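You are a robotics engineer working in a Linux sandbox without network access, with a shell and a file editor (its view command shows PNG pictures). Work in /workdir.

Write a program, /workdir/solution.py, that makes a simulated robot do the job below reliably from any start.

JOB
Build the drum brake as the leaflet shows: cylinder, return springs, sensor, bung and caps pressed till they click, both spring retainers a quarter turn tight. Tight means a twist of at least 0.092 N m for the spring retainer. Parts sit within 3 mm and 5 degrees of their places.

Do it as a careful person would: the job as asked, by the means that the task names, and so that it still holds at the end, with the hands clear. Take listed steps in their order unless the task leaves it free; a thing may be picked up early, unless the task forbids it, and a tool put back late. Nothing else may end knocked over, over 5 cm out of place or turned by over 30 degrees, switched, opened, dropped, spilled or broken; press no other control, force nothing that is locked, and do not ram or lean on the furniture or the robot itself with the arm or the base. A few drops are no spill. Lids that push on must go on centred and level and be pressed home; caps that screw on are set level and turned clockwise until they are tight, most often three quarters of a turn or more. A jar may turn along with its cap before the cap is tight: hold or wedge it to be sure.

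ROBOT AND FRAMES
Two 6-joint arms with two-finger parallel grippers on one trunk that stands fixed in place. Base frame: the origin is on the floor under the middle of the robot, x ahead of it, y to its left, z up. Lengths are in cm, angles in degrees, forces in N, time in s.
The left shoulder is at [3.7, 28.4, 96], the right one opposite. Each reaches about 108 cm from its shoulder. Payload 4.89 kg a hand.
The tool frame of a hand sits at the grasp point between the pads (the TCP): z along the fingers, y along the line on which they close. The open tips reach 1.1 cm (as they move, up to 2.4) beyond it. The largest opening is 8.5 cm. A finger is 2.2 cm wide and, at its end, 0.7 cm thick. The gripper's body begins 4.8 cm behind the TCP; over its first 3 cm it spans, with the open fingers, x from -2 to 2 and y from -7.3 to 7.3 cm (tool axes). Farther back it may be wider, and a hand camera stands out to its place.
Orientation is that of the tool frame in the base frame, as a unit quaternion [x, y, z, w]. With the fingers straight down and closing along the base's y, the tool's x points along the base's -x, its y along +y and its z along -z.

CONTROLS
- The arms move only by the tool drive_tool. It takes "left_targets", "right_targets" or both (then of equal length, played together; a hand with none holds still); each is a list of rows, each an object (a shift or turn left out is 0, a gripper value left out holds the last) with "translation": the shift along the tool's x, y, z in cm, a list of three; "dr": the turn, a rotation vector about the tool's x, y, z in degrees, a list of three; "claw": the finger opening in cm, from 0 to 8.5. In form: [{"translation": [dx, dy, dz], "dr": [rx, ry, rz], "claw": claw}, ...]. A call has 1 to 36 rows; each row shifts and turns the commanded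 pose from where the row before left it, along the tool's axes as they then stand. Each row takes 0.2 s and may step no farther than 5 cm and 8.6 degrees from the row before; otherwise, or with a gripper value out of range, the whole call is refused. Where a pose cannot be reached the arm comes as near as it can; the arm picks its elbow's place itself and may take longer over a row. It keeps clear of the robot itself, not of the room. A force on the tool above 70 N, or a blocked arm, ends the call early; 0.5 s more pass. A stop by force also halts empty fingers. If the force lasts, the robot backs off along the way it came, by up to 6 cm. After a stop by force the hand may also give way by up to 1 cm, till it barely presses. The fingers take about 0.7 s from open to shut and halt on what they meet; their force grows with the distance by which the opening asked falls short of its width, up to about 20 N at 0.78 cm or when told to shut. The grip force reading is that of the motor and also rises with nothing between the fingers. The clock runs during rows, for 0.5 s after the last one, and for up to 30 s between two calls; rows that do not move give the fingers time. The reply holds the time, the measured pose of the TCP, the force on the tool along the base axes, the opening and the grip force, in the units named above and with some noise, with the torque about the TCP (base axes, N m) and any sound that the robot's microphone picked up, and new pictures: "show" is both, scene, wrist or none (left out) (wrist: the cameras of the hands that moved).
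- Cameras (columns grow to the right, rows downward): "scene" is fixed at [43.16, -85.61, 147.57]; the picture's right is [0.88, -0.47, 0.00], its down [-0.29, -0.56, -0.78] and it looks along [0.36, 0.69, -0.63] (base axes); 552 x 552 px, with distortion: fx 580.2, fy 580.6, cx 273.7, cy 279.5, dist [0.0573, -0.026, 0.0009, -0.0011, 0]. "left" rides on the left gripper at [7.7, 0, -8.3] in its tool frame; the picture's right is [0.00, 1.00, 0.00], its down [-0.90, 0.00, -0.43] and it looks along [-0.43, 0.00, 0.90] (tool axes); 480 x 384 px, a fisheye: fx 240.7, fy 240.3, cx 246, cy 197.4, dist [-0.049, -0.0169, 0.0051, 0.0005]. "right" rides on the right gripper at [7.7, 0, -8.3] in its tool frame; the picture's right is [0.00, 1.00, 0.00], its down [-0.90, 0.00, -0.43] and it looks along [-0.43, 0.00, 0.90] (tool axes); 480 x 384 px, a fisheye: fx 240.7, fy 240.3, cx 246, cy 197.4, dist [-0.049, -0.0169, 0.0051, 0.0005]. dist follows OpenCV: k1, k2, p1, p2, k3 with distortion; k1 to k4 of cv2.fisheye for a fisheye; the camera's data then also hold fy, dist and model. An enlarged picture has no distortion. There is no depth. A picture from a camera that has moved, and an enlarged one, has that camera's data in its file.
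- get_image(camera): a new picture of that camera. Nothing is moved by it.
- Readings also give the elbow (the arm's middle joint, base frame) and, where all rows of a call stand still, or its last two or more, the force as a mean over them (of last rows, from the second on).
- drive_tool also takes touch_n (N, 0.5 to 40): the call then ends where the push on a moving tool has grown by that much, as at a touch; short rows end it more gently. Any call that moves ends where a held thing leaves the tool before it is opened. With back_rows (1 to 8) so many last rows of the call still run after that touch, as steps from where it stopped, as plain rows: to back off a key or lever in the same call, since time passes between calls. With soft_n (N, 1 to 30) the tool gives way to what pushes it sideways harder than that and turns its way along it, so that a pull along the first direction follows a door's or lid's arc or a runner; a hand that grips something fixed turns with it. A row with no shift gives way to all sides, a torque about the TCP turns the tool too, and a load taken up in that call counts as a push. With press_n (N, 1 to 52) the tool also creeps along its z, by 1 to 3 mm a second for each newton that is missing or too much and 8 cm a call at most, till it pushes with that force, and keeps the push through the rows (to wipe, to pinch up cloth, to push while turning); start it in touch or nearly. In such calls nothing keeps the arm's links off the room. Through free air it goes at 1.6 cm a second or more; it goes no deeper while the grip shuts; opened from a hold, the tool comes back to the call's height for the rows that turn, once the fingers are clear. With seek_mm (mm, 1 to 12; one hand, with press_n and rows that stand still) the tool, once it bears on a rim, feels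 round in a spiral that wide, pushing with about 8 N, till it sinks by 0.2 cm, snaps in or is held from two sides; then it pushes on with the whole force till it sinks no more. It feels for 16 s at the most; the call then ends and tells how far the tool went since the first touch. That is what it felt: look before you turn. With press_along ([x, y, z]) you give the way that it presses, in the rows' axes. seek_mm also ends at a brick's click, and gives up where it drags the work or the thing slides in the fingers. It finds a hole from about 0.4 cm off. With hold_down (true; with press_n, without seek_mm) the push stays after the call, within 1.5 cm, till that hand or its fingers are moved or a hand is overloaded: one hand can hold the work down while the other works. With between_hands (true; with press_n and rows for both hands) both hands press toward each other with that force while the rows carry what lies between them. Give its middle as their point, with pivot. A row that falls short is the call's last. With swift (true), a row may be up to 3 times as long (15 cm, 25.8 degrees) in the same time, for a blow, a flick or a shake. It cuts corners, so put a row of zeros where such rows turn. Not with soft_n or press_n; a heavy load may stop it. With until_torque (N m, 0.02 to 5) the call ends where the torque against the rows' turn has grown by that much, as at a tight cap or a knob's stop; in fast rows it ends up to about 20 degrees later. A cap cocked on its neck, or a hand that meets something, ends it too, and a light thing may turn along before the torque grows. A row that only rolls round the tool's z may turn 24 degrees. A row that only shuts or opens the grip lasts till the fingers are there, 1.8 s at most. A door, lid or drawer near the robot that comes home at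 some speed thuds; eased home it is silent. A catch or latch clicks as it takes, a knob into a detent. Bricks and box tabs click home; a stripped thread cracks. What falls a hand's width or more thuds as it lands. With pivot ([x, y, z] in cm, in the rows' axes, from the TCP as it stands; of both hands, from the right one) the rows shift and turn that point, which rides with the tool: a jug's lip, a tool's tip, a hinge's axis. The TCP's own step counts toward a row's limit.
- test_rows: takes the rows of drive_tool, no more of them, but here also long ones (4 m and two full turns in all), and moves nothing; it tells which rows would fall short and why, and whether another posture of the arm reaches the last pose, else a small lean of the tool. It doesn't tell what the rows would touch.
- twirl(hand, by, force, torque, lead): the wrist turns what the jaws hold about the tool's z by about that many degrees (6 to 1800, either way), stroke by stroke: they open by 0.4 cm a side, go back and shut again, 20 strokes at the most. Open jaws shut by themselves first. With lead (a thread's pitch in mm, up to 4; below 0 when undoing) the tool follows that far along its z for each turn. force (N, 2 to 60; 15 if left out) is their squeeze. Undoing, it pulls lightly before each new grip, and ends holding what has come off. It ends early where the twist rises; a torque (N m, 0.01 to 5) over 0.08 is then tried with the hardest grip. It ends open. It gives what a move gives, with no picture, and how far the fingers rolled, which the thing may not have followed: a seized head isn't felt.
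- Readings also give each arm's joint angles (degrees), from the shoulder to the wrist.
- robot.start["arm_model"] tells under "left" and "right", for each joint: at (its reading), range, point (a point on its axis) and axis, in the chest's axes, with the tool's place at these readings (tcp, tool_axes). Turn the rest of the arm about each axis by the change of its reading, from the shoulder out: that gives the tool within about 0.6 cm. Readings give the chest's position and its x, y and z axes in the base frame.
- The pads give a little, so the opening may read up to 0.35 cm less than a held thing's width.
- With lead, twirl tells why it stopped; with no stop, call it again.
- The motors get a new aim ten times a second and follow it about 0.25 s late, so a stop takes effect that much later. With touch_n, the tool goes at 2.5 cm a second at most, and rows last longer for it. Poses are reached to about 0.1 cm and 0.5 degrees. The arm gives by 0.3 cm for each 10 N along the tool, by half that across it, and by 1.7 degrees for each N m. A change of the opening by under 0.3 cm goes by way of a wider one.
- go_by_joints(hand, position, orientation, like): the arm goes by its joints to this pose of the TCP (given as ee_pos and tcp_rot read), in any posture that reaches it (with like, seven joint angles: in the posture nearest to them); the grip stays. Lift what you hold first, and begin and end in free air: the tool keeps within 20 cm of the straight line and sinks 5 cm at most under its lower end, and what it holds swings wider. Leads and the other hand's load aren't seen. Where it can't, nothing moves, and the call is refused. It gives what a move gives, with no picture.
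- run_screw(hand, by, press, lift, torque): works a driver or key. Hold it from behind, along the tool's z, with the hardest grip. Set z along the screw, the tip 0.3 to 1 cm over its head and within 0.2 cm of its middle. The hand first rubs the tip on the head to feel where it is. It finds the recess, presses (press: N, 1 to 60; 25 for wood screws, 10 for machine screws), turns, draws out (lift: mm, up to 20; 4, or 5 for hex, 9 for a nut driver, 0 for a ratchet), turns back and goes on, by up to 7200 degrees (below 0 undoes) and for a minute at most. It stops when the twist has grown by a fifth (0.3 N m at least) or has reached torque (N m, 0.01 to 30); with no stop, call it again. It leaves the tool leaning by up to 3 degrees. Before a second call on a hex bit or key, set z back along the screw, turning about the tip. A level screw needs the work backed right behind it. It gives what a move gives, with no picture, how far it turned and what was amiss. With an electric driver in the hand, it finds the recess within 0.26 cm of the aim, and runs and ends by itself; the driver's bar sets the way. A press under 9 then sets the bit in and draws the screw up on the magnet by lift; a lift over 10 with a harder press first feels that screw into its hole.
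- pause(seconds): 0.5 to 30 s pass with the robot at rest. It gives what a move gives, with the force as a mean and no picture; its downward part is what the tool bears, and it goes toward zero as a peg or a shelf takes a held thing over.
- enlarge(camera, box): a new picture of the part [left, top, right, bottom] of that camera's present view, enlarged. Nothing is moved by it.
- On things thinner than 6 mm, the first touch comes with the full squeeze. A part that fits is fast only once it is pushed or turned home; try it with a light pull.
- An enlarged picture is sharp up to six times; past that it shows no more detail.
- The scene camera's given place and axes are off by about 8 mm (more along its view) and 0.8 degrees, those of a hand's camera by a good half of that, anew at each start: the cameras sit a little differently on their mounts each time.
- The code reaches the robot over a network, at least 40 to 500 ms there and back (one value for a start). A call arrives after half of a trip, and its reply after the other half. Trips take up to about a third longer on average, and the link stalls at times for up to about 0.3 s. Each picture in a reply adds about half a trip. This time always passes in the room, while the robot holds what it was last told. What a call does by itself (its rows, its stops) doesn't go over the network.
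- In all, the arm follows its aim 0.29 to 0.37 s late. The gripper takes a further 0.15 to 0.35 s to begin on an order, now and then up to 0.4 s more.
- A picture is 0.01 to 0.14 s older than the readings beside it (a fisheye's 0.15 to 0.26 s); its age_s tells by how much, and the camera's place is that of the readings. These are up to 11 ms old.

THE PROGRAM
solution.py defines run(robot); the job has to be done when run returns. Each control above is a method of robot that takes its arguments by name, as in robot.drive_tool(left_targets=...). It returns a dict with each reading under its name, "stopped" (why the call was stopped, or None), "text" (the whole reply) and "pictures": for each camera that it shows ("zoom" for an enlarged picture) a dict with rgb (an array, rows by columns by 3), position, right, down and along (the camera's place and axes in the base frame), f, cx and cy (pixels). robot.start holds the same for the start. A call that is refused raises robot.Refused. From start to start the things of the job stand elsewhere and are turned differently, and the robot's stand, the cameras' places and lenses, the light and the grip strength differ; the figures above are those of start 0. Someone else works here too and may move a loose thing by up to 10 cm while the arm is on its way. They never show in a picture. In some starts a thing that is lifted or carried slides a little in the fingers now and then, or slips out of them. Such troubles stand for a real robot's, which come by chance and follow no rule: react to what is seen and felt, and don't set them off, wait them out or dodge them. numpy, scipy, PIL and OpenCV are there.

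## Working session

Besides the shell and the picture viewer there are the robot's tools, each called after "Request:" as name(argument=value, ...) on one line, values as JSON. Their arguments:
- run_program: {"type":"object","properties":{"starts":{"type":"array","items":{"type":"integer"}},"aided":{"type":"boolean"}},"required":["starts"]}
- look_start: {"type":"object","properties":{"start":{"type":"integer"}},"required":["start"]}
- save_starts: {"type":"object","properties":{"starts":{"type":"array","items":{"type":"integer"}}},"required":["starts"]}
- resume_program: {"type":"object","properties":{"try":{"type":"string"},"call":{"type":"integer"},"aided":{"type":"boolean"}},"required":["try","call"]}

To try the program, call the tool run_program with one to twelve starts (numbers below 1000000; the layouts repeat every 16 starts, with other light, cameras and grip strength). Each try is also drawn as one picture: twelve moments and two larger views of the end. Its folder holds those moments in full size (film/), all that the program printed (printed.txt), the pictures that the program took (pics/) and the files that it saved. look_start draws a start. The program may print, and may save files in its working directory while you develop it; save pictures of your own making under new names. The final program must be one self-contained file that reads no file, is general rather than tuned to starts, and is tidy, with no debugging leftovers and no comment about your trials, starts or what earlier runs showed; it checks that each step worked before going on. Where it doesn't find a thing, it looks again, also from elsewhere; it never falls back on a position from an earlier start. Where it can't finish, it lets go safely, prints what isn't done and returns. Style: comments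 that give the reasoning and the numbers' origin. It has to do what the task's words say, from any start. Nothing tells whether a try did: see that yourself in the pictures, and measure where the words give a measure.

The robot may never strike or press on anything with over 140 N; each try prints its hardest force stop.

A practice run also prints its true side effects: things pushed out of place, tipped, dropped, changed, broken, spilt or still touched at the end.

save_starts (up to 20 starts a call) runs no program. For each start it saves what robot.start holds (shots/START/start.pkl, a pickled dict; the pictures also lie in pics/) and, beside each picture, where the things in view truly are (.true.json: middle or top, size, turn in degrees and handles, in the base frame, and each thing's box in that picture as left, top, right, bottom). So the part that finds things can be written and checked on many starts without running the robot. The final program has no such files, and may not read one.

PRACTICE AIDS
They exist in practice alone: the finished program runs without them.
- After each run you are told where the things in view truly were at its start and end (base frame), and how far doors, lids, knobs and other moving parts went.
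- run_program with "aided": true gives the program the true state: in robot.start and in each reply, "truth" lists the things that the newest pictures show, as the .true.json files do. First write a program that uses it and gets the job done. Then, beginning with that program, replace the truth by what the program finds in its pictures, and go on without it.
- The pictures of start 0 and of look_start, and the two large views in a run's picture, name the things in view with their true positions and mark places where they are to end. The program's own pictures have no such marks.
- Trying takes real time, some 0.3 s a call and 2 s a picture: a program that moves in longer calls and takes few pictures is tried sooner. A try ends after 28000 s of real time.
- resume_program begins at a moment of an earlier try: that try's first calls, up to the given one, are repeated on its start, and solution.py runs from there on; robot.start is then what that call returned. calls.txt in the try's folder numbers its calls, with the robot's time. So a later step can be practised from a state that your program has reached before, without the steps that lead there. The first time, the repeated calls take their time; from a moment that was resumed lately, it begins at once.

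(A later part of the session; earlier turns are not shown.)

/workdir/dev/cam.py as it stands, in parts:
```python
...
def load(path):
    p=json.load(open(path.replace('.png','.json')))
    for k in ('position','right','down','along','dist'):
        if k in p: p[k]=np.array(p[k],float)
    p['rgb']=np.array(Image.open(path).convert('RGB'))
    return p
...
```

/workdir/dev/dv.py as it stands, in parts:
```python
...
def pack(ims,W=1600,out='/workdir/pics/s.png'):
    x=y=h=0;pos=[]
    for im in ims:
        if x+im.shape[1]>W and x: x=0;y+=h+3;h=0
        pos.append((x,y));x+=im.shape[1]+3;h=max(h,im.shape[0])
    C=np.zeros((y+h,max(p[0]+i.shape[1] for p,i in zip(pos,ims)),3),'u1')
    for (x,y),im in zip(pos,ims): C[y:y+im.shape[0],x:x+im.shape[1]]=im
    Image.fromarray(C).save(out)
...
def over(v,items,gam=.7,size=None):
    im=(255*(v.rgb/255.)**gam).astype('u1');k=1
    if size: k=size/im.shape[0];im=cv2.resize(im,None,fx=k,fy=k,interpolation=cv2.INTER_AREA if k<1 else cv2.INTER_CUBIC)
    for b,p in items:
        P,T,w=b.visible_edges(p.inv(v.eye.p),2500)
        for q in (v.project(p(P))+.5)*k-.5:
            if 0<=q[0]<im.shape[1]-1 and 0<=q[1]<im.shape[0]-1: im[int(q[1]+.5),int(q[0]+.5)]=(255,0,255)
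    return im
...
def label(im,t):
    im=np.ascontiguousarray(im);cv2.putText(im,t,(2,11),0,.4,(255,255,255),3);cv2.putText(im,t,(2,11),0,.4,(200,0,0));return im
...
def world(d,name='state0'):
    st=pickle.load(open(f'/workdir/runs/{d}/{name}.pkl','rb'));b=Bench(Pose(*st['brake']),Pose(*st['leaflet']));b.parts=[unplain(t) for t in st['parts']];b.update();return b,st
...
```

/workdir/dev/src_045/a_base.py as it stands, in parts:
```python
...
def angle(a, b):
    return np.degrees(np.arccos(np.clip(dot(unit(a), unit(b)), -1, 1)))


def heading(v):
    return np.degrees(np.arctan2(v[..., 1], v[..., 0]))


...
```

```bash
cd /workdir; for s in 125 126 127 128; do echo "=========== $s"; awk '/^== /{f=1} f' runs/047_start$s/log.txt | grep -v "^  pre" | awk '/follow/{ if ($0 !~ /-> [a-z -]+ 0\.[4-9]/) {n++; next} } { if(n) print "     (" n " poor follows)"; n=0; print }' | cut -c1-170; done; sed -n 1,80p src/d_vision.py
```

```text
=========== 125
== hold-down spring rest 0 pushed to [69.34 -5.15 74.02] r 11.89 az -159.61 150 pic 64
     (1 poor follows)
  sweep 68
  sweep 80
  sweep 92
  sweep 104
   FAILED no hold-down spring was found
== pivot cap rest 0 pushed to [67.9  -2.31 74.02] r 12.65 az -174.12 279 pic 117
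     (1 poor follows)
  follow 121 pivot ca 0.54 -> pivot ca 0.69 [68.08 -2.22 74.53] 1.0
   at r 12.47
  rake left [ 0.64  0.54 -0.54] [-3.21  3.83  0.  ] [-3.31  4.06  0.03] [ 0.4  0.5 -0.1]
  !! it had to be pushed into the open
  follow 123 pivot ca 0.69 -> pivot ca 0.88 [64.88  1.43 74.55] 1.0
   at r 15.8
   PICKED
  follow 126 pivot ca 0.88 -> pivot ca 0.82 [68.48 11.07 74.55] 1.0
== spring retainer rest 0 pushed to [70.82  4.48 74.02] r 11.11 az 150.42 333 pic 129
     (14 poor follows)
  sweep 159
     (6 poor follows)
  sweep 183
     (10 poor follows)
  sweep 215
     (4 poor follows)
  sweep 235
     (9 poor follows)
   at r 68.03
  ## 616 1530.9  stopped in row 28 (left hand): the arm was blocked (hand on something outside); the commanded pose is now the  3.99 8.53
time_s: 1530.9
left_ee_pos: [60.45, 66.07, 82.28]
left_tcp_rot: [0.636, -0.619, 0.315, 0.337]
left_wrist_force: [-0.1, 0.4, -1.0]
left_mean force: [-0.38, 0.28, -0.29]
left_torque: [-0.02, -0.01, 0.0]
left_gripper_width: 3.99
left_gripper_force: 0.0
left_joint angles: [-49.6, 45.1, 0.0, 79.8, 77.1, 58.9, 27.8]
left_elbow: [25.92, 64.47, 125.88]
right_ee_pos: [89.3, -45.67, 81.96]
right_tcp_rot: [0.854, -0.494, -0.143, -0.081]
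right_wrist_force: [-0.4, 0.1, 0.0]
right_mean force: [0.04, -0.09, 0.25]
right_torque: [-0.06, -0.02, -0.05]
right_gripper_width: 8.53
right_gripper_force: 0.1
right_joint angles: [-15.6, 65.1, 0.0, 34.7, 86.0, 77.0, -137.1]
right_elbow: [43.36, -51.82, 113.87]
left joints allow a turn about the tool's z of: [200.0, -140.0]
the left wrist leant on something, up to 79 N
chest position: [-0.03, -0.04, 96.01]
chest axes: [[1.0, 0.0001, 0.0003], [-0.0001, 1.0, 0.0005], [-0.0003, -0.0005, 1.0]]
hardest press of base, trunk or arm so far: 77 N
stops so far: 1
stopped in row 28 (left hand): the arm was blocked (hand on something outside); the commanded pose is now the measured one [59.9  65.52 80.65] [[ 0.06 -1.   -0.03]
 [-0.56 -0.01 -0.83]
 [ 0.83  0.06 -0.55]] [[ 0.47 -0.87 -0.16]
 [-0.82 -0.5   0.28]
 [-0.32  0.   -0.95]]
  !! the left arm did not arrive: stopped in row 28 (left hand): the arm was blocked (hand on something outside); the commanded pose is now the measured one
     (7 poor follows)
  sweep 281
     (4 poor follows)
  sweep 301
  follow 313 spring r 0.54 -> spring r 0.42 [ 95.2  -34.45  75.66] -0.35
     (9 poor follows)
  sweep 333
     (9 poor follows)
   at r 36.53
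  !! the jaws shut to 0.0 cm instead of 1.9
     (9 poor follows)
  sweep 384
     (3 poor follows)
  sweep 402
     (7 poor follows)
  sweep 428
     (5 poor follows)
  sweep 450
     (4 poor follows)
  follow 470 spring r 0.47 -> spring r 0.43 [65.35 41.04 76.41] -0.09
     (4 poor follows)
   at r 44.69
  !! it is not where it was seen
     (7 poor follows)
  sweep 497
     (2 poor follows)
  sweep 513
     (4 poor follows)
  follow 533 spring r 0.33 -> pivot ca 0.56 [91.54 -5.55 74.77] 0.04
     (4 poor follows)
  sweep 543
     (10 poor follows)
  sweep 575
     (6 poor follows)
   FAILED no spring retainer was found
== END 1317 3146.8 cpu 376.86 MB 289
=========== 126
== hold-down spring rest 0 pushed to [ 73.72 -14.69  74.04] r 11.01 az -127.87 193 pic 84
  follow 84 hold-dow 0.84 -> hold-dow 0.44 [ 74.05 -14.92  75.35] 0.81
  sweep 88
     (2 poor follows)
  sweep 104
   at r 11.0
  !! no hand can get at it
     (1 poor follows)
  sweep 120
  sweep 132
  sweep 144
  sweep 156
   FAILED no hold-down spring was found
== pivot cap rest 0 pushed to [ 72.08 -13.89  74.04] r 11.53 az -136.79 387 pic 169
     (6 poor follows)
  sweep 183
     (7 poor follows)
  sweep 209
     (9 poor follows)
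  sweep 239
     (4 poor follows)
  sweep 259
     (5 poor follows)
   FAILED no pivot cap was found
== spring retainer rest 0 pushed to [ 69.17 -10.19  74.04] r 12.06 az -159.7 635 pic 282
     (13 poor follows)
  sweep 310
     (2 poor follows)
  follow 326 spring r 0.4 -> spring r 0.55 [88.28 -5.5  75.04] 0.04
   at r 7.81
  !! no hand can get at it
  follow 328 spring r 0.55 -> spring r 0.45 [88.86 -5.71 75.82] 0.43
  follow 332 spring r 0.44 -> spring r 0.47 [89.46 -6.45 75.45] -0.13
     (4 poor follows)
  follow 342 spring r 0.34 -> spring r 0.41 [ 91.88 -12.81  75.19] 0.14
     (3 poor follows)
  sweep 350
     (6 poor follows)
  follow 374 spring r 0.33 -> spring r 0.44 [92.68 -3.98 74.99] 0.12
     (2 poor follows)
  sweep 380
     (10 poor follows)
   at r 8.99
  !! no hand can get at it
  follow 412 spring r 0.47 -> spring r 0.6 [89.59 -6.52 75.51] -0.14
   at r 9.12
  !! no hand can get at it
     (5 poor follows)
  follow 426 spring r 0.42 -> spring r 0.4 [89.33 -6.08 76.55] 0.15
     (4 poor follows)
  sweep 436
     (6 poor follows)
  sweep 460
     (7 poor follows)
  follow 486 spring r 0.42 -> spring r 0.4 [ 95.43 -44.14  75.01] -0.35
  follow 488 spring r 0.31 -> spring r 0.51 [89.67 -5.17 74.93] -0.11
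     (3 poor follows)
   at r 9.23
  !! no hand can get at it
   GAVE UP
== sensor rest 0 pushed to [ 73.95 -14.98  74.04] r 11.1 az -126.01 1105 pic 497
     (1 poor follows)
  follow 501 sensor 0.45 -> sensor 0.67 [ 71.1  -17.36  74.83] 0.0
   at r 14.73
   PICKED
  follow 504 sensor 0.67 -> sensor 0.7 [ 68.35 -26.1   74.82] 0.0
== END 1132 2913.6 cpu 328.01 MB 290
=========== 127
== hold-down spring rest 0 pushed to [ 70.15 -10.03  74.03] r 11.11 az -158.62 151 pic 64
     (1 poor follows)
  sweep 68
  sweep 80
  sweep 92
  sweep 104
     (1 poor follows)
   FAILED no hold-down spring was found
== pivot cap rest 0 pushed to [68.21 -8.98 74.03] r 12.65 az -166.3 284 pic 119
     (3 poor follows)
  follow 127 pivot ca 0.34 -> pivot ca 0.45 [ 56.34 -16.67  74.9 ] -0.34
     (1 poor follows)
  follow 131 pivot ca 0.34 -> spring r 0.49 [ 56.29 -11.81  75.11] 0.35
     (1 poor follows)
  follow 135 pivot ca 0.3 -> spring r 0.48 [ 56.33 -13.63  74.97] -0.34
     (2 poor follows)
  sweep 141
     (6 poor follows)
  sweep 165
     (9 poor follows)
   at r 26.42
  !! it is not where it was seen
     (2 poor follows)
  follow 202 pivot ca 0.36 -> pivot ca 0.78 [69.1  -8.73 74.56] 1.0
   at r 11.72
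  rake left [ 0.69  0.25 -0.68] [-3.08  8.46  0.  ] [-3.08  8.48  0.11] [ 0.3 -1.1  0.8]
  !! it had to be pushed into the open
  follow 204 pivot ca 0.78 -> pivot ca 0.84 [65.72 -0.79 74.57] 1.0
   at r 15.67
   PICKED
  follow 207 pivot ca 0.84 -> pivot ca 0.94 [ 86.57 -58.02  74.6 ] 1.0
== spring retainer rest 0 pushed to [68.32 -3.25 74.03] r 12.48 az 167.36 503 pic 210
     (15 poor follows)
  sweep 242
     (4 poor follows)
  sweep 262
     (7 poor follows)
  follow 288 spring r 0.37 -> spring r 0.43 [ 92.54 -10.6   75.24] 0.05
     (2 poor follows)
  sweep 294
     (2 poor follows)
  follow 310 spring r 0.4 -> spring r 0.41 [ 97.39 -42.26  74.8 ] -0.18
     (2 poor follows)
   at r 12.9
  !! the jaws shut to 0.0 cm instead of 1.9
     (1 poor follows)
  follow 321 spring r 0.53 -> spring r 0.43 [89.03 -5.93 75.85] 0.28
     (8 poor follows)
  sweep 339
     (6 poor follows)
  sweep 363
     (3 poor follows)
  follow 381 spring r 0.45 -> spring r 0.42 [ 95.71 -38.    75.06] 0.27
     (4 poor follows)
  follow 391 spring r 0.34 -> spring r 0.44 [95.44 27.35 74.94] -0.34
     (3 poor follows)
  follow 399 spring r 0.28 -> spring r 0.4 [95.01 31.21 76.28] -0.31
     (1 poor follows)
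  sweep 403
     (1 poor follows)
  follow 417 spring r 0.54 -> spring r 0.44 [ 98.57 -34.87  75.32] -0.18
     (3 poor follows)
   at r 34.08
  !! it is not where it was seen
     (6 poor follows)
  follow 440 spring r 0.44 -> spring r 0.43 [ 97.91 -39.47  75.15] -0.17
     (6 poor follows)
  sweep 454
     (7 poor follows)
  sweep 480
     (3 poor follows)
  follow 498 spring r 0.35 -> spring r 0.41 [95.42 38.3  75.01] -0.08
     (5 poor follows)
  sweep 510
     (3 poor follows)
   at r 37.74
  !! it is not where it was seen
     (4 poor follows)
  follow 539 spring r 0.46 -> spring r 0.42 [ 97.53 -41.4   75.  ] -0.18
     (6 poor follows)
  sweep 553
     (7 poor follows)
  sweep 579
     (10 poor follows)
  follow 611 spring r 0.29 -> pivot ca 0.6 [89.64 -6.03 74.69] 0.06
     (2 poor follows)
  sweep 617
     (2 poor follows)
   at r 39.3
  !! it is not where it was seen
   GAVE UP
== sensor rest 0 pushed to [69.53  0.07 74.03] r 12.53 az 151.12 1417 pic 635
  follow 635 sensor 0.88 -> sensor 0.68 [66.64  1.57 74.81] -0.0
   at r 15.78
   PICKED
  follow 638 sensor 0.68 -> sensor 0.71 [68.13 47.71 74.8 ] 0.0
== END 1437 3378.4 cpu 381.95 MB 293
=========== 128
== hold-down spring rest 0 pushed to [68.38  0.49 74.03] r 12.19 az 173.03 155 pic 66
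     (1 poor follows)
  sweep 70
  sweep 82
  sweep 94
  sweep 106
   FAILED no hold-down spring was found
== pivot cap rest 0 pushed to [68.72  3.71 74.03] r 12.66 az 158.19 284 pic 119
     (3 poor follows)
  sweep 127
     (8 poor follows)
  sweep 155
     (5 poor follows)
  sweep 177
     (2 poor follows)
  follow 193 pivot ca 0.25 -> spring r 0.53 [89.39 -0.87 75.76] -0.08
  sweep 195
     (2 poor follows)
  follow 211 pivot ca 0.45 -> pivot ca 0.74 [69.51  3.62 74.56] 1.0
   at r 11.9
  rake left [ 0.84 -0.   -0.54] [0. 7. 0.] [-0.04  7.09 -0.09] [0.3 0.  0.6]
  !! it had to be pushed into the open
  follow 213 pivot ca 0.74 -> pivot ca 0.74 [68.96 10.32 74.55] 1.0
   at r 16.15
   PICKED
  follow 216 pivot ca 0.74 -> pivot ca 0.87 [ 82.35 -53.16  74.53] 1.0
== spring retainer rest 0 pushed to [70.67  4.42 74.03] r 11.19 az 151.12 522 pic 219
     (10 poor follows)
  sweep 241
     (6 poor follows)
  sweep 265
     (5 poor follows)
  follow 287 spring r 0.36 -> spring r 0.49 [92.91 -5.07 75.19] 0.13
     (1 poor follows)
  follow 291 spring r 0.3 -> spring r 0.46 [91.56  3.68 75.25] -0.01
     (4 poor follows)
   at r 13.09
  !! no hand can get at it
  follow 301 spring r 0.49 -> spring r 0.56 [93.44 -2.56 78.76] 0.14
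   at r 13.06
  !! it is not where it was seen
     (5 poor follows)
  sweep 316
     (8 poor follows)
  sweep 344
     (15 poor follows)
  sweep 386
     (6 poor follows)
  sweep 410
     (7 poor follows)
   FAILED no spring retainer was found
== END 983 2632.0 cpu 268.17 MB 301


# ---------------------------------------------------------------------------- pictures

class View:
    """A picture with the pose of its camera."""

    def __init__(self, picture, eye):
        self.rgb, self.eye = picture.get('rgb'), eye
        self.f = np.array([picture['f'], picture.get('fy', picture['f'])])
        self.c = np.array([picture['cx'], picture['cy']])
        self.fisheye = picture['dist'] if picture.get('model') == 'fisheye' else None
        self.tool = None   # the pose of the hand that took it
        self.cast = None   # the chroma of the bench's beige as this camera shows it
        self.screens = []  # (body, pose) of the hands, which may stand in the line of sight

    def project(self, points):
        local = (np.asarray(points) - self.eye.p) @ self.eye.R
        if self.fisheye is None:
            return local[..., :2] / np.maximum(local[..., 2:], 0.1) * self.f + self.c
        off = np.maximum(norm(local[..., :2]), 1e-9)
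        theta = np.arctan2(off, local[..., 2])
        bent = theta * np.polyval([*self.fisheye[::-1], 1], theta ** 2)
        return local[..., :2] * (bent / off)[..., None] * self.f + self.c

    def ray(self, pixels):
        flat = (np.asarray(pixels) - self.c) / self.f
        return unit(np.concatenate([flat, np.ones_like(flat[..., :1])], -1) @ self.eye.R.T)

    def on_level(self, pixels, height):
        ray = self.ray(pixels)
        return self.eye.p + ray * (height - self.eye.p[2]) / ray[..., 2:]

    def shows(self, points, border=3):
        pixels = self.project(points)
        return ((pixels > border) & (pixels < np.array(self.rgb.shape[1::-1]) - 1 - border)).all(-1)

    def pixel_size(self, point):
        return (point - self.eye.p) @ self.eye.R[:, 2] / self.f[0]

    def sample(self, image, points):
        """Values of an image of this view at a two-dimensional array of points."""
        return cv2.remap(image, self.project(points).astype(np.float32), None, cv2.INTER_LINEAR)

    def field(self):
        return edge_field(self.rgb)

    def tints(self):
        """For each pixel, the place of its colour in TINTS. The bounds lie halfway between the parts' colours."""
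        rgb = cv2.GaussianBlur(self.rgb, (0, 0), 0.8)
        red, yellow = np.moveaxis(chroma(rgb) - self.cast, -1, 0)
        glaring = rgb[..., 0] > 235
        return np.select([red - yellow > 0.5, red > 0.33, (red < -0.3) & (yellow > 0), red + yellow < -0.38,
                          yellow > 0.29 - 0.25 * glaring, rgb.max(2) < 0.42 * np.percentile(rgb[::9, ::9], 80)],
                         range(1, len(TINTS))).astype(np.uint8)

    def tint_match(self, kind, pose):
        """From 0 to 1, how well the colours within the outline suit this kind; for a stack of poses too."""
        pixels = self.project(pose(kind.body.core[:60])).round().astype(int)
        seen = self.tints[np.clip(pixels[..., 1], 0, len(self.tints) - 1), np.clip(pixels[..., 0], 0, len(self.tints) - 1)]
        plain = (seen == 0) | (seen >= TINTS.index('yellow'))  # bare steel mirrors a yellow wall or a dark hand
        own = seen == TINTS.index(kind.tint) if kind.tint else plain
        return np.minimum(own.mean(-1) / (0.2 if kind.round and kind.tint else 0.6), 1) * (own | plain).mean(-1)

    def explained(self, kind, pose):
        """The share of the picture's edges within a part's outline that its shape, or its coil, accounts for."""
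        body = kind.body
        pixel = self.pixel_size(pose(body.centre))
        inside, edges = (self.project(pose(p)).round().astype(int)
                         for p in (body.core, body.visible_edges(pose.inv(self.eye.p), 1000)[0]))
        low, high = np.clip([edges.min(0), edges.max(0) + 1], 0, len(self.rgb))
        if (high - low).min() < 5:
            return 1.0

        def within(pixels, length):
            blank = np.ones((high - low)[::-1], np.uint8)
            blank[tuple((pixels[((pixels >= low) & (pixels < high)).all(1)] - low).T[::-1])] = 0
            return cv2.distanceTransform(blank, cv2.DIST_L2, 3) < length
```

```bash
cd /workdir; sed -n 17,60p src/c_shapes.py; sed -n 112,157p src/c_shapes.py; sed -n 80,224p src/d_vision.py
```

```text
def mirrored(place, side):
    return side * place[0], place[1]


def sided(loop, side):
    """An outline on the blue side (1) or its mirror image (-1), still anticlockwise."""
    return (np.array(loop) * (side, 1))[::side]


def plate_body():
    slot = Slab(arc((0, 0), 12.15, 0, 360)[:-1], -0.4, 0, [(*BUNG_HOLE, 0.67)])
    slot.loops.append(np.array([(-1.25, -0.63), (-1.25, 0.63), (1.25, 0.63), (1.25, -0.63)]) + SLOT)
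    cable = [(-3.9, -5.0, 0.3), (-2.2, -5.9, 0.55), (0, -6.2, 0.7), (1.9, -5.8, 0.8), (3.3, -4.9, 0.8)]
    return Body([
        slot, ring(0, 0, -0.4, 0.6, 12.15, PLATE_RADIUS - 0.04), rod((0, 0, 0), (0, 0, HUB_TOP), 1.2),
        *[ring(x, y, 0, 0.22, 0.27, 0.53) for x in (-1.7, 1.7) for y in (-1.7, 1.7)],
        *[Slab(sided(band(10.17, 11.5, -80, 66), side), 0, PADS) for side in (1, -1)],
        *[peg(*mirrored(HOLD_PIN, side), 0, 5.2, 0.2) for side in (1, -1)],
        ring(*BOSS, 0, 1.15, 0.475, 0.98), Box((-1.2, 1.2), (-10.4, -8.4), (0, 2.85)),
        rod((*CABLE_POST, 0), (*CABLE_POST, WEB), 0.6), peg(*CABLE_POST, WEB, 3.52, 0.24),
        *[rod(a, b, 0.3) for a, b in zip(cable, cable[1:])]], step=0.2)


def trays_body():
    """The two trays that are screwed down beside the plate, with their rests and sockets."""
    rests = [(-40.5, 10.8, 0.4, 0.7, 1.12), (-34.5, 10.8, 0.4, 0.7, 1.12), (-41.8, 5, 0.4, 0.7, 1.12),
             (-33.2, 5, 0.4, 0.7, 1.12), (-44.1, -1, 0.6, 0.8, 1.55), (-30.9, -1, 0.6, 0.8, 1.55),
             (-41, -6.05, 1.7, 0.24, 0.8), (-41, -7.95, 1.7, 0.24, 0.8), (37, 5.4, 0.5, 0.8, 0.85),
             (-44, -13, 0.2, 0.62, 0.95), (-31, -13, 0.2, 0.62, 0.95)]
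    for x in (-41.5, -33.5):
        rests += [(x, -11.8, 0.92, 0.2, 1.8), (x, -14.2, 0.92, 0.2, 1.8), (x, -13, 0.92, 1, 0.7)]
    solids = [Box((x - a, x + a), (y - b, y + b), (TRAY, TRAY + h)) for x, y, a, b, h in rests]
    solids += [ring(*SOCKETS[0], TRAY, TRAY + 1.5, 0.49, 0.78), ring(*SOCKETS[1], TRAY, TRAY + 0.82, 0.68, 0.98)]
    for left, right in ((-45.95, -29.05), (29.05, 43.95)):
        solids.append(Box((left, right), (-16.5, 14.35), (BENCH, TRAY)))
        solids += [ring(x, y, TRAY, TRAY + 0.1, 0.15, 0.3) for x in (left + 0.65, right - 0.65) for y in (-15.9, 13.7)]
    return Body(solids, step=0.2)


def shoe_body(side):
    def ends(radius):  # the web is cut off straight, at the anchor and at the piston
        return -np.degrees(np.arccos(1.25 / radius)), np.degrees(np.arccos(4.5 / radius))

                     (0.26, 2.2)]
RETAINER_PROFILE = [(0.25, 0), (0.976, 0), (0.976, 0.9), (0.79, 0.9), (0.69, 0.53), (0.25, 0.53)]
CAP_PROFILE = [(0.3, 0), (0.74, 0), (0.74, 0.875), (0.63, 0.98), (0, 0.98), (0, 0.7), (0.3, 0.7)]

PLATE, TRAYS = plate_body(), trays_body()
STRUT_ROD, STAR_WHEEL = Body([rod((-5.4, 0, 0), (5.4, 0, 0), 0.49)]), Body([rod((-3.8, 0, 0), (-3.4, 0, 0), 0.97)])
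BRAKE_TOP = Body([rod(5.4 * Z, 5.45 * Z, PLATE_RADIUS)])
# The leaflet's stand, from the middle of its lower edge: a tent 42 cm wide whose face leans back by
# 30 degrees. The body is a centimetre larger, as its printed frame may be taken for its edge.
LEAFLET_HALF, LEAFLET_SLOPE = 21, turn(X, 60)
LEAFLET = Body([Box((-22, 22), (-1, 31), (0.9, 1), Pose(R=LEAFLET_SLOPE)), Box((-22, 22), (14, 21), (27, 27.1))], step=0.5)


# ---------------------------------------------------------------------------- the hand

PAD_HALF = 1.1
CAMERA_CORNERS = (10, -1.5, -8.3), (10, 1.5, -8.3)


def tip_reach(opening):
    """How far the tips stand out beyond the TCP: the fingers swing on links of 5.7 cm."""
    return 2.4 - 5.715 + np.sqrt(5.715 ** 2 - (opening / 2 - 0.6) ** 2)


class Hand:
    """The gripper at some opening, in the tool's frame."""

    def __init__(self, opening):
        tip, half = tip_reach(opening), opening / 2

        def pair(wide, outer, first, last, inner=0.0):
            return [Box((-wide, wide), (s * (half + inner), s * (half + outer)), (tip - last, tip - first)) for s in (1, -1)]

        fingers = pair(PAD_HALF, 0.7, 0, 3.8) + pair(0.72, 1.2, 0.62, 1, 0.7) + pair(0.72, 1.33, 1, 3.9, 0.7)
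        rest = pair(1.5, 2.9, 3.9, 6.5) + [
            Box((-2, 2), (-half - 4, half + 4), (-5.5, tip - 6.3)), Box((-2, 2), (-7.3, 7.3), (-9.5, -5.5)),
            Box((-5.5, 4), (-4, 4), (-14, -8.3)), Box((4, 10), (-1.5, 1.5), (-11.5, -8.3))]
        self.whole = Body(fingers + rest)
        self.body = Body(fingers + rest[:-2])  # what may stand in a camera's way
        self.fingers, self.rest = surface(fingers, 0.38), surface(rest, 1.2)
        self.corners = surface(fingers, 9)


@functools.lru_cache(maxsize=None)
def hand_at(opening):
    return Hand(opening)
            return cv2.distanceTransform(blank, cv2.DIST_L2, 3) < length

        window = np.s_[low[1]:high[1], low[0]:high[0]]
        strength = np.clip(norm(self.field[window]) - 1.5, 0, 4) * within(inside, 0.1 / pixel)
        known = within(edges, max(0.09 / pixel, 1.6))
        if kind.tint:
            known |= within(np.argwhere(self.tints[window].T == TINTS.index(kind.tint)) + low, max(0.09 / pixel, 1.6))
        faint = 1.5 / pixel
        return (strength[known].sum() + faint) / (strength.sum() + faint)


TINTS = [None, 'red', 'orange', 'green', 'blue', 'yellow', 'black']


def chroma(rgb):
    """Red over green and green over blue, as logarithms."""
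    return -np.diff(np.log(rgb + np.float32(10)))


def edge_field(rgb, shown=..., blur=1.1):
    """Colour edges as vectors at twice the gradient's angle; a length of 1 is a just clear edge.

    The logarithm makes the contrast independent of the exposure. Most of any picture is plain,
    so the median gradient tells its grain.
    """
    image = cv2.GaussianBlur(np.log(rgb.astype(np.float32) + 30), (0, 0), blur)
    gx, gy = cv2.Scharr(image, -1, 1, 0, scale=1 / 32), cv2.Scharr(image, -1, 0, 1, scale=1 / 32)
    third = np.full((1, 3), 1 / 3, np.float32)
    a, b = cv2.transform(gx * gx - gy * gy, third), cv2.transform(2 * gx * gy, third)
    slope = np.sqrt(cv2.magnitude(a, b)) + 1e-9
    clear = max(0.008, 4 * float(np.median(slope[shown][::7])))
    return cv2.merge([a, b]) / (slope * clear)[..., None]


def variants(kind, pose):
    """Poses that a fit would not find its way to from this one: slid, rolled, tipped, or turned end for end."""
    tipped = [turn(way, degrees) for degrees in (20, 45) for way in bearing(np.arange(0, 360, 60) + degrees)]
    if kind.bar:
        return ([pose @ Pose(R=turn(X, roll)) for roll in range(0, 360, 20)] + [pose @ Pose(R=turn(Z, 180))]
                + [pose @ Pose(along * X) for along in (-1.2, -0.6, 0.6, 1.2)])
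    if kind in SHOES:
        return [pose @ Pose(R=turn(Z, degrees)) for degrees in (0, -4, 4, -8, 8, -12, 12, -16, 16)]
    if kind.round:
        tipped += [turn(X, 180) @ R for R in [np.eye(3), *tipped[6:]]]
    else:
        tipped = [turn(kind.grips[0].b - kind.grips[0].a, roll) for roll in (-45, -20, 20, 45)] + tipped[:6]
    return [pose] + [pose @ Pose().turned(R, kind.body.centre) for R in tipped]


class Probes:
    """Short search lines across a body's edges in one view, with the picture edges they cross."""

    def __init__(self, body, pose, view, reach, screens, most):
        eye = view.eye.p
        place, direction, weight = body.visible_edges(pose.inv(eye), most)
        points, direction = pose(place), direction @ pose.R.T
        across = np.cross(direction, unit(points - eye))
        self.wanted = weight @ norm(across)
        keep = view.shows(points) & (norm(across) > 0.25)
        for other, where in [*screens, *view.screens]:
            keep[keep] = ~other.hides(where.inv(points[keep]), where.inv(eye), 9)
        self.place, self.start = place[keep], points[keep]
        self.weight, self.across = (weight * norm(across))[keep], unit(across[keep])
        self.pixel = view.pixel_size(pose(body.centre))
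        count = int(np.clip(reach / self.pixel, 4, 30))
        shifts = np.linspace(-reach, reach, 2 * count + 1)
        self.shift = np.tile(shifts[1:-1], (len(self.start), 1))
        self.strength = np.zeros_like(self.shift)
        if not keep.any():
            return
        run = unit(view.project(self.start + 0.01 * direction[keep]) - view.project(self.start))
        doubled = np.c_[run[:, 1] ** 2 - run[:, 0] ** 2, -2 * run[:, 0] * run[:, 1]]
        field = view.sample(view.field, self.start[:, None] + shifts[:, None] * self.across[:, None])
        size = norm(field) + 1e-6
        profile = size * np.maximum(np.einsum('ijk,ik->ij', field, doubled) / size, 0) ** 3
        before, here, after = profile[:, :-2], profile[:, 1:-1], profile[:, 2:]
        peak = (here > before) & (here >= after)
        self.shift += peak * (after - before) / np.maximum(2 * here - before - after, 1e-6) * reach / count / 2
        self.strength = peak * here

    def match(self, pose, spread):
        """For each line: how far off the picture's edge is, how much that counts, and how well it is met."""
        spread = max(spread, 1.1 * self.pixel)
        off = self.shift - np.einsum('ij,ij->i', pose(self.place) - self.start, self.across)[:, None]
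        near = np.exp(-0.5 * (off / spread) ** 2)
        clear = self.strength ** 2 / (1 + self.strength ** 2)
        pull = near * clear * np.sqrt(np.minimum(self.strength, 9))  # of two edges, prefer the stronger
        total = pull.sum(1)
        return (pull * off).sum(1) / (total + 1e-9), self.weight * total / (total + 0.25), (near * clear).max(1)


class Fit:
    """The pose near a guess at which a body's edges lie best on those of the views.

    score is the share of the expected edges that the pictures show, weakest the same for the
    worst view, seen the share that nothing hides. belief is (pose, axes, give): a pose that is
    known beforehand, to within so many cm and degrees along and about these axes.
    """

    def __init__(self, body, pose, views, reaches=(0.4, 0.15, 0.08), screens=(), belief=None, most=200):
        for reach in reaches:
            self.probes = [Probes(body, pose, view, reach, screens, most) for view in views]
            for spread in np.geomspace(reach / 2, reach / 6, 5):
                pose = self.improved(body, pose, spread, belief)
        self.pose, self.centre = pose, body.centre
        met = np.array([p.match(pose, 0.03)[2] @ p.weight for p in self.probes])
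        weight = np.array([p.weight.sum() for p in self.probes])
        self.score = met.sum() / (weight.sum() + 1)
        self.weakest = ((met + 3 * self.score) / (weight + 3)).min()
        self.seen = weight.sum() / sum(p.wanted for p in self.probes)

    def misfit(self, pose):
        """Six numbers whose squares add up to how much worse the edges would lie at that pose."""
        off = np.r_[pose(self.centre) - self.pose(self.centre), np.radians(rotvec(pose.R @ self.pose.R.T))]
        return off @ np.linalg.cholesky(self.normal)

    def improved(self, body, pose, spread, belief):
        """One Gauss-Newton step; a little damping stills what the views leave open."""
        centre = pose(body.centre)
        normal = np.diag([0.1] * 3 + [0.02] * 3)
        target = np.zeros(6)
        for probes in self.probes:
            off, weight, _ = probes.match(pose, spread)
            rows = np.c_[probes.across, np.cross(pose(probes.place) - centre, probes.across)]
            normal += rows.T @ (rows * weight[:, None])
            target += rows.T @ (off * weight)
        self.normal = normal.copy()
        if belief:
            known, axes, give = belief
            # edge errors go together along an edge, so one sample counts as good to only 1 mm
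            rows = np.kron(np.eye(2), axes.T) * (0.1 / np.r_[give[:3], np.radians(give[3:])])[:, None]
            off = np.r_[known(body.centre) - centre, np.radians(rotvec(known.R @ pose.R.T))]
            normal += rows.T @ rows
            target += rows.T @ rows @ off
        step = np.linalg.solve(normal, target)
        return pose.turned(from_rotvec(np.degrees(step[3:])), centre).shifted(step[:3])


def right_way_round(kind, pose, views):
    """A strut fits almost as well end for end, so its thin star wheel is looked for by itself at both ends."""
    def wheel(at):
        return Fit(STAR_WHEEL, at, views, (0.15,), [(STRUT_ROD, at)], (at, np.eye(3), (0.02,) * 3 + (0.2,) * 3)).score

    other = pose @ Pose(R=turn(Z, 180))
    return other if kind is STRUT and wheel(other) > wheel(pose) + 0.1 else pose
```

```bash
cd /workdir; ./dv <<'E'
ims=[]
for d,ns in (('047_start126',(84,85,326,327,412,413)),('047_start127',(611,612,202,203)),('047_start128',(211,212))):
    sts=sorted(glob.glob(f'/workdir/runs/{d}/state*'));b,st=world(d,os.path.basename(sts[0])[:-4])
    for n in ns:
        v=lws(f'{d}/{n:03d}_*')[0];ims.append(label(over(v,[(PLATE,b.brake)],size=380),f'{d[-3:]} {n} el{90-angle(v.eye.z,-Z):.0f} az{heading(v.eye.z):.0f}'))
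pack(ims,1540)
E
```

```text
(no output)
```

View /workdir/pics/s.png

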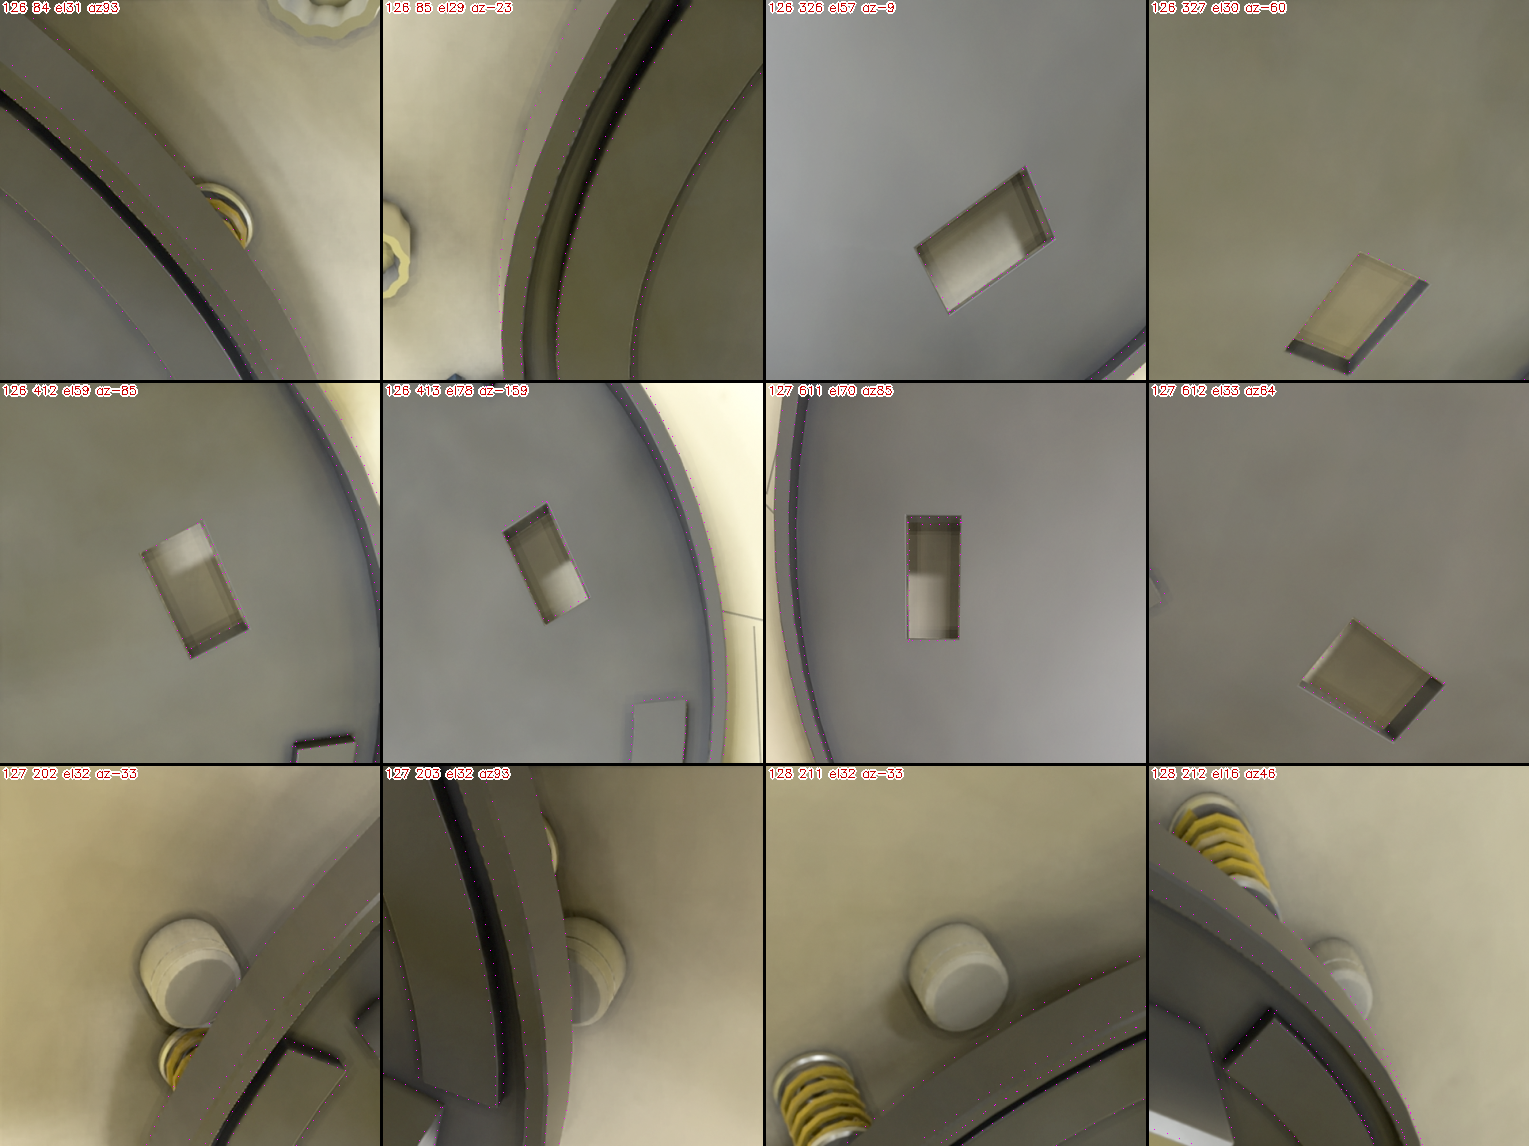

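```bash
cd /workdir; ./dv <<'E'
ims=[]
for s in (125,126,127,128,129,130,131,132,100,101,102,103):
    st=pickle.load(open(f'/workdir/dev/start{s}.pkl','rb'))
    ims.append(label(cv2.resize(st['pictures']['scene']['rgb'],(390,390),interpolation=cv2.INTER_AREA),str(s)))
pack(ims,1580)
E
```

```text
(no output)
```

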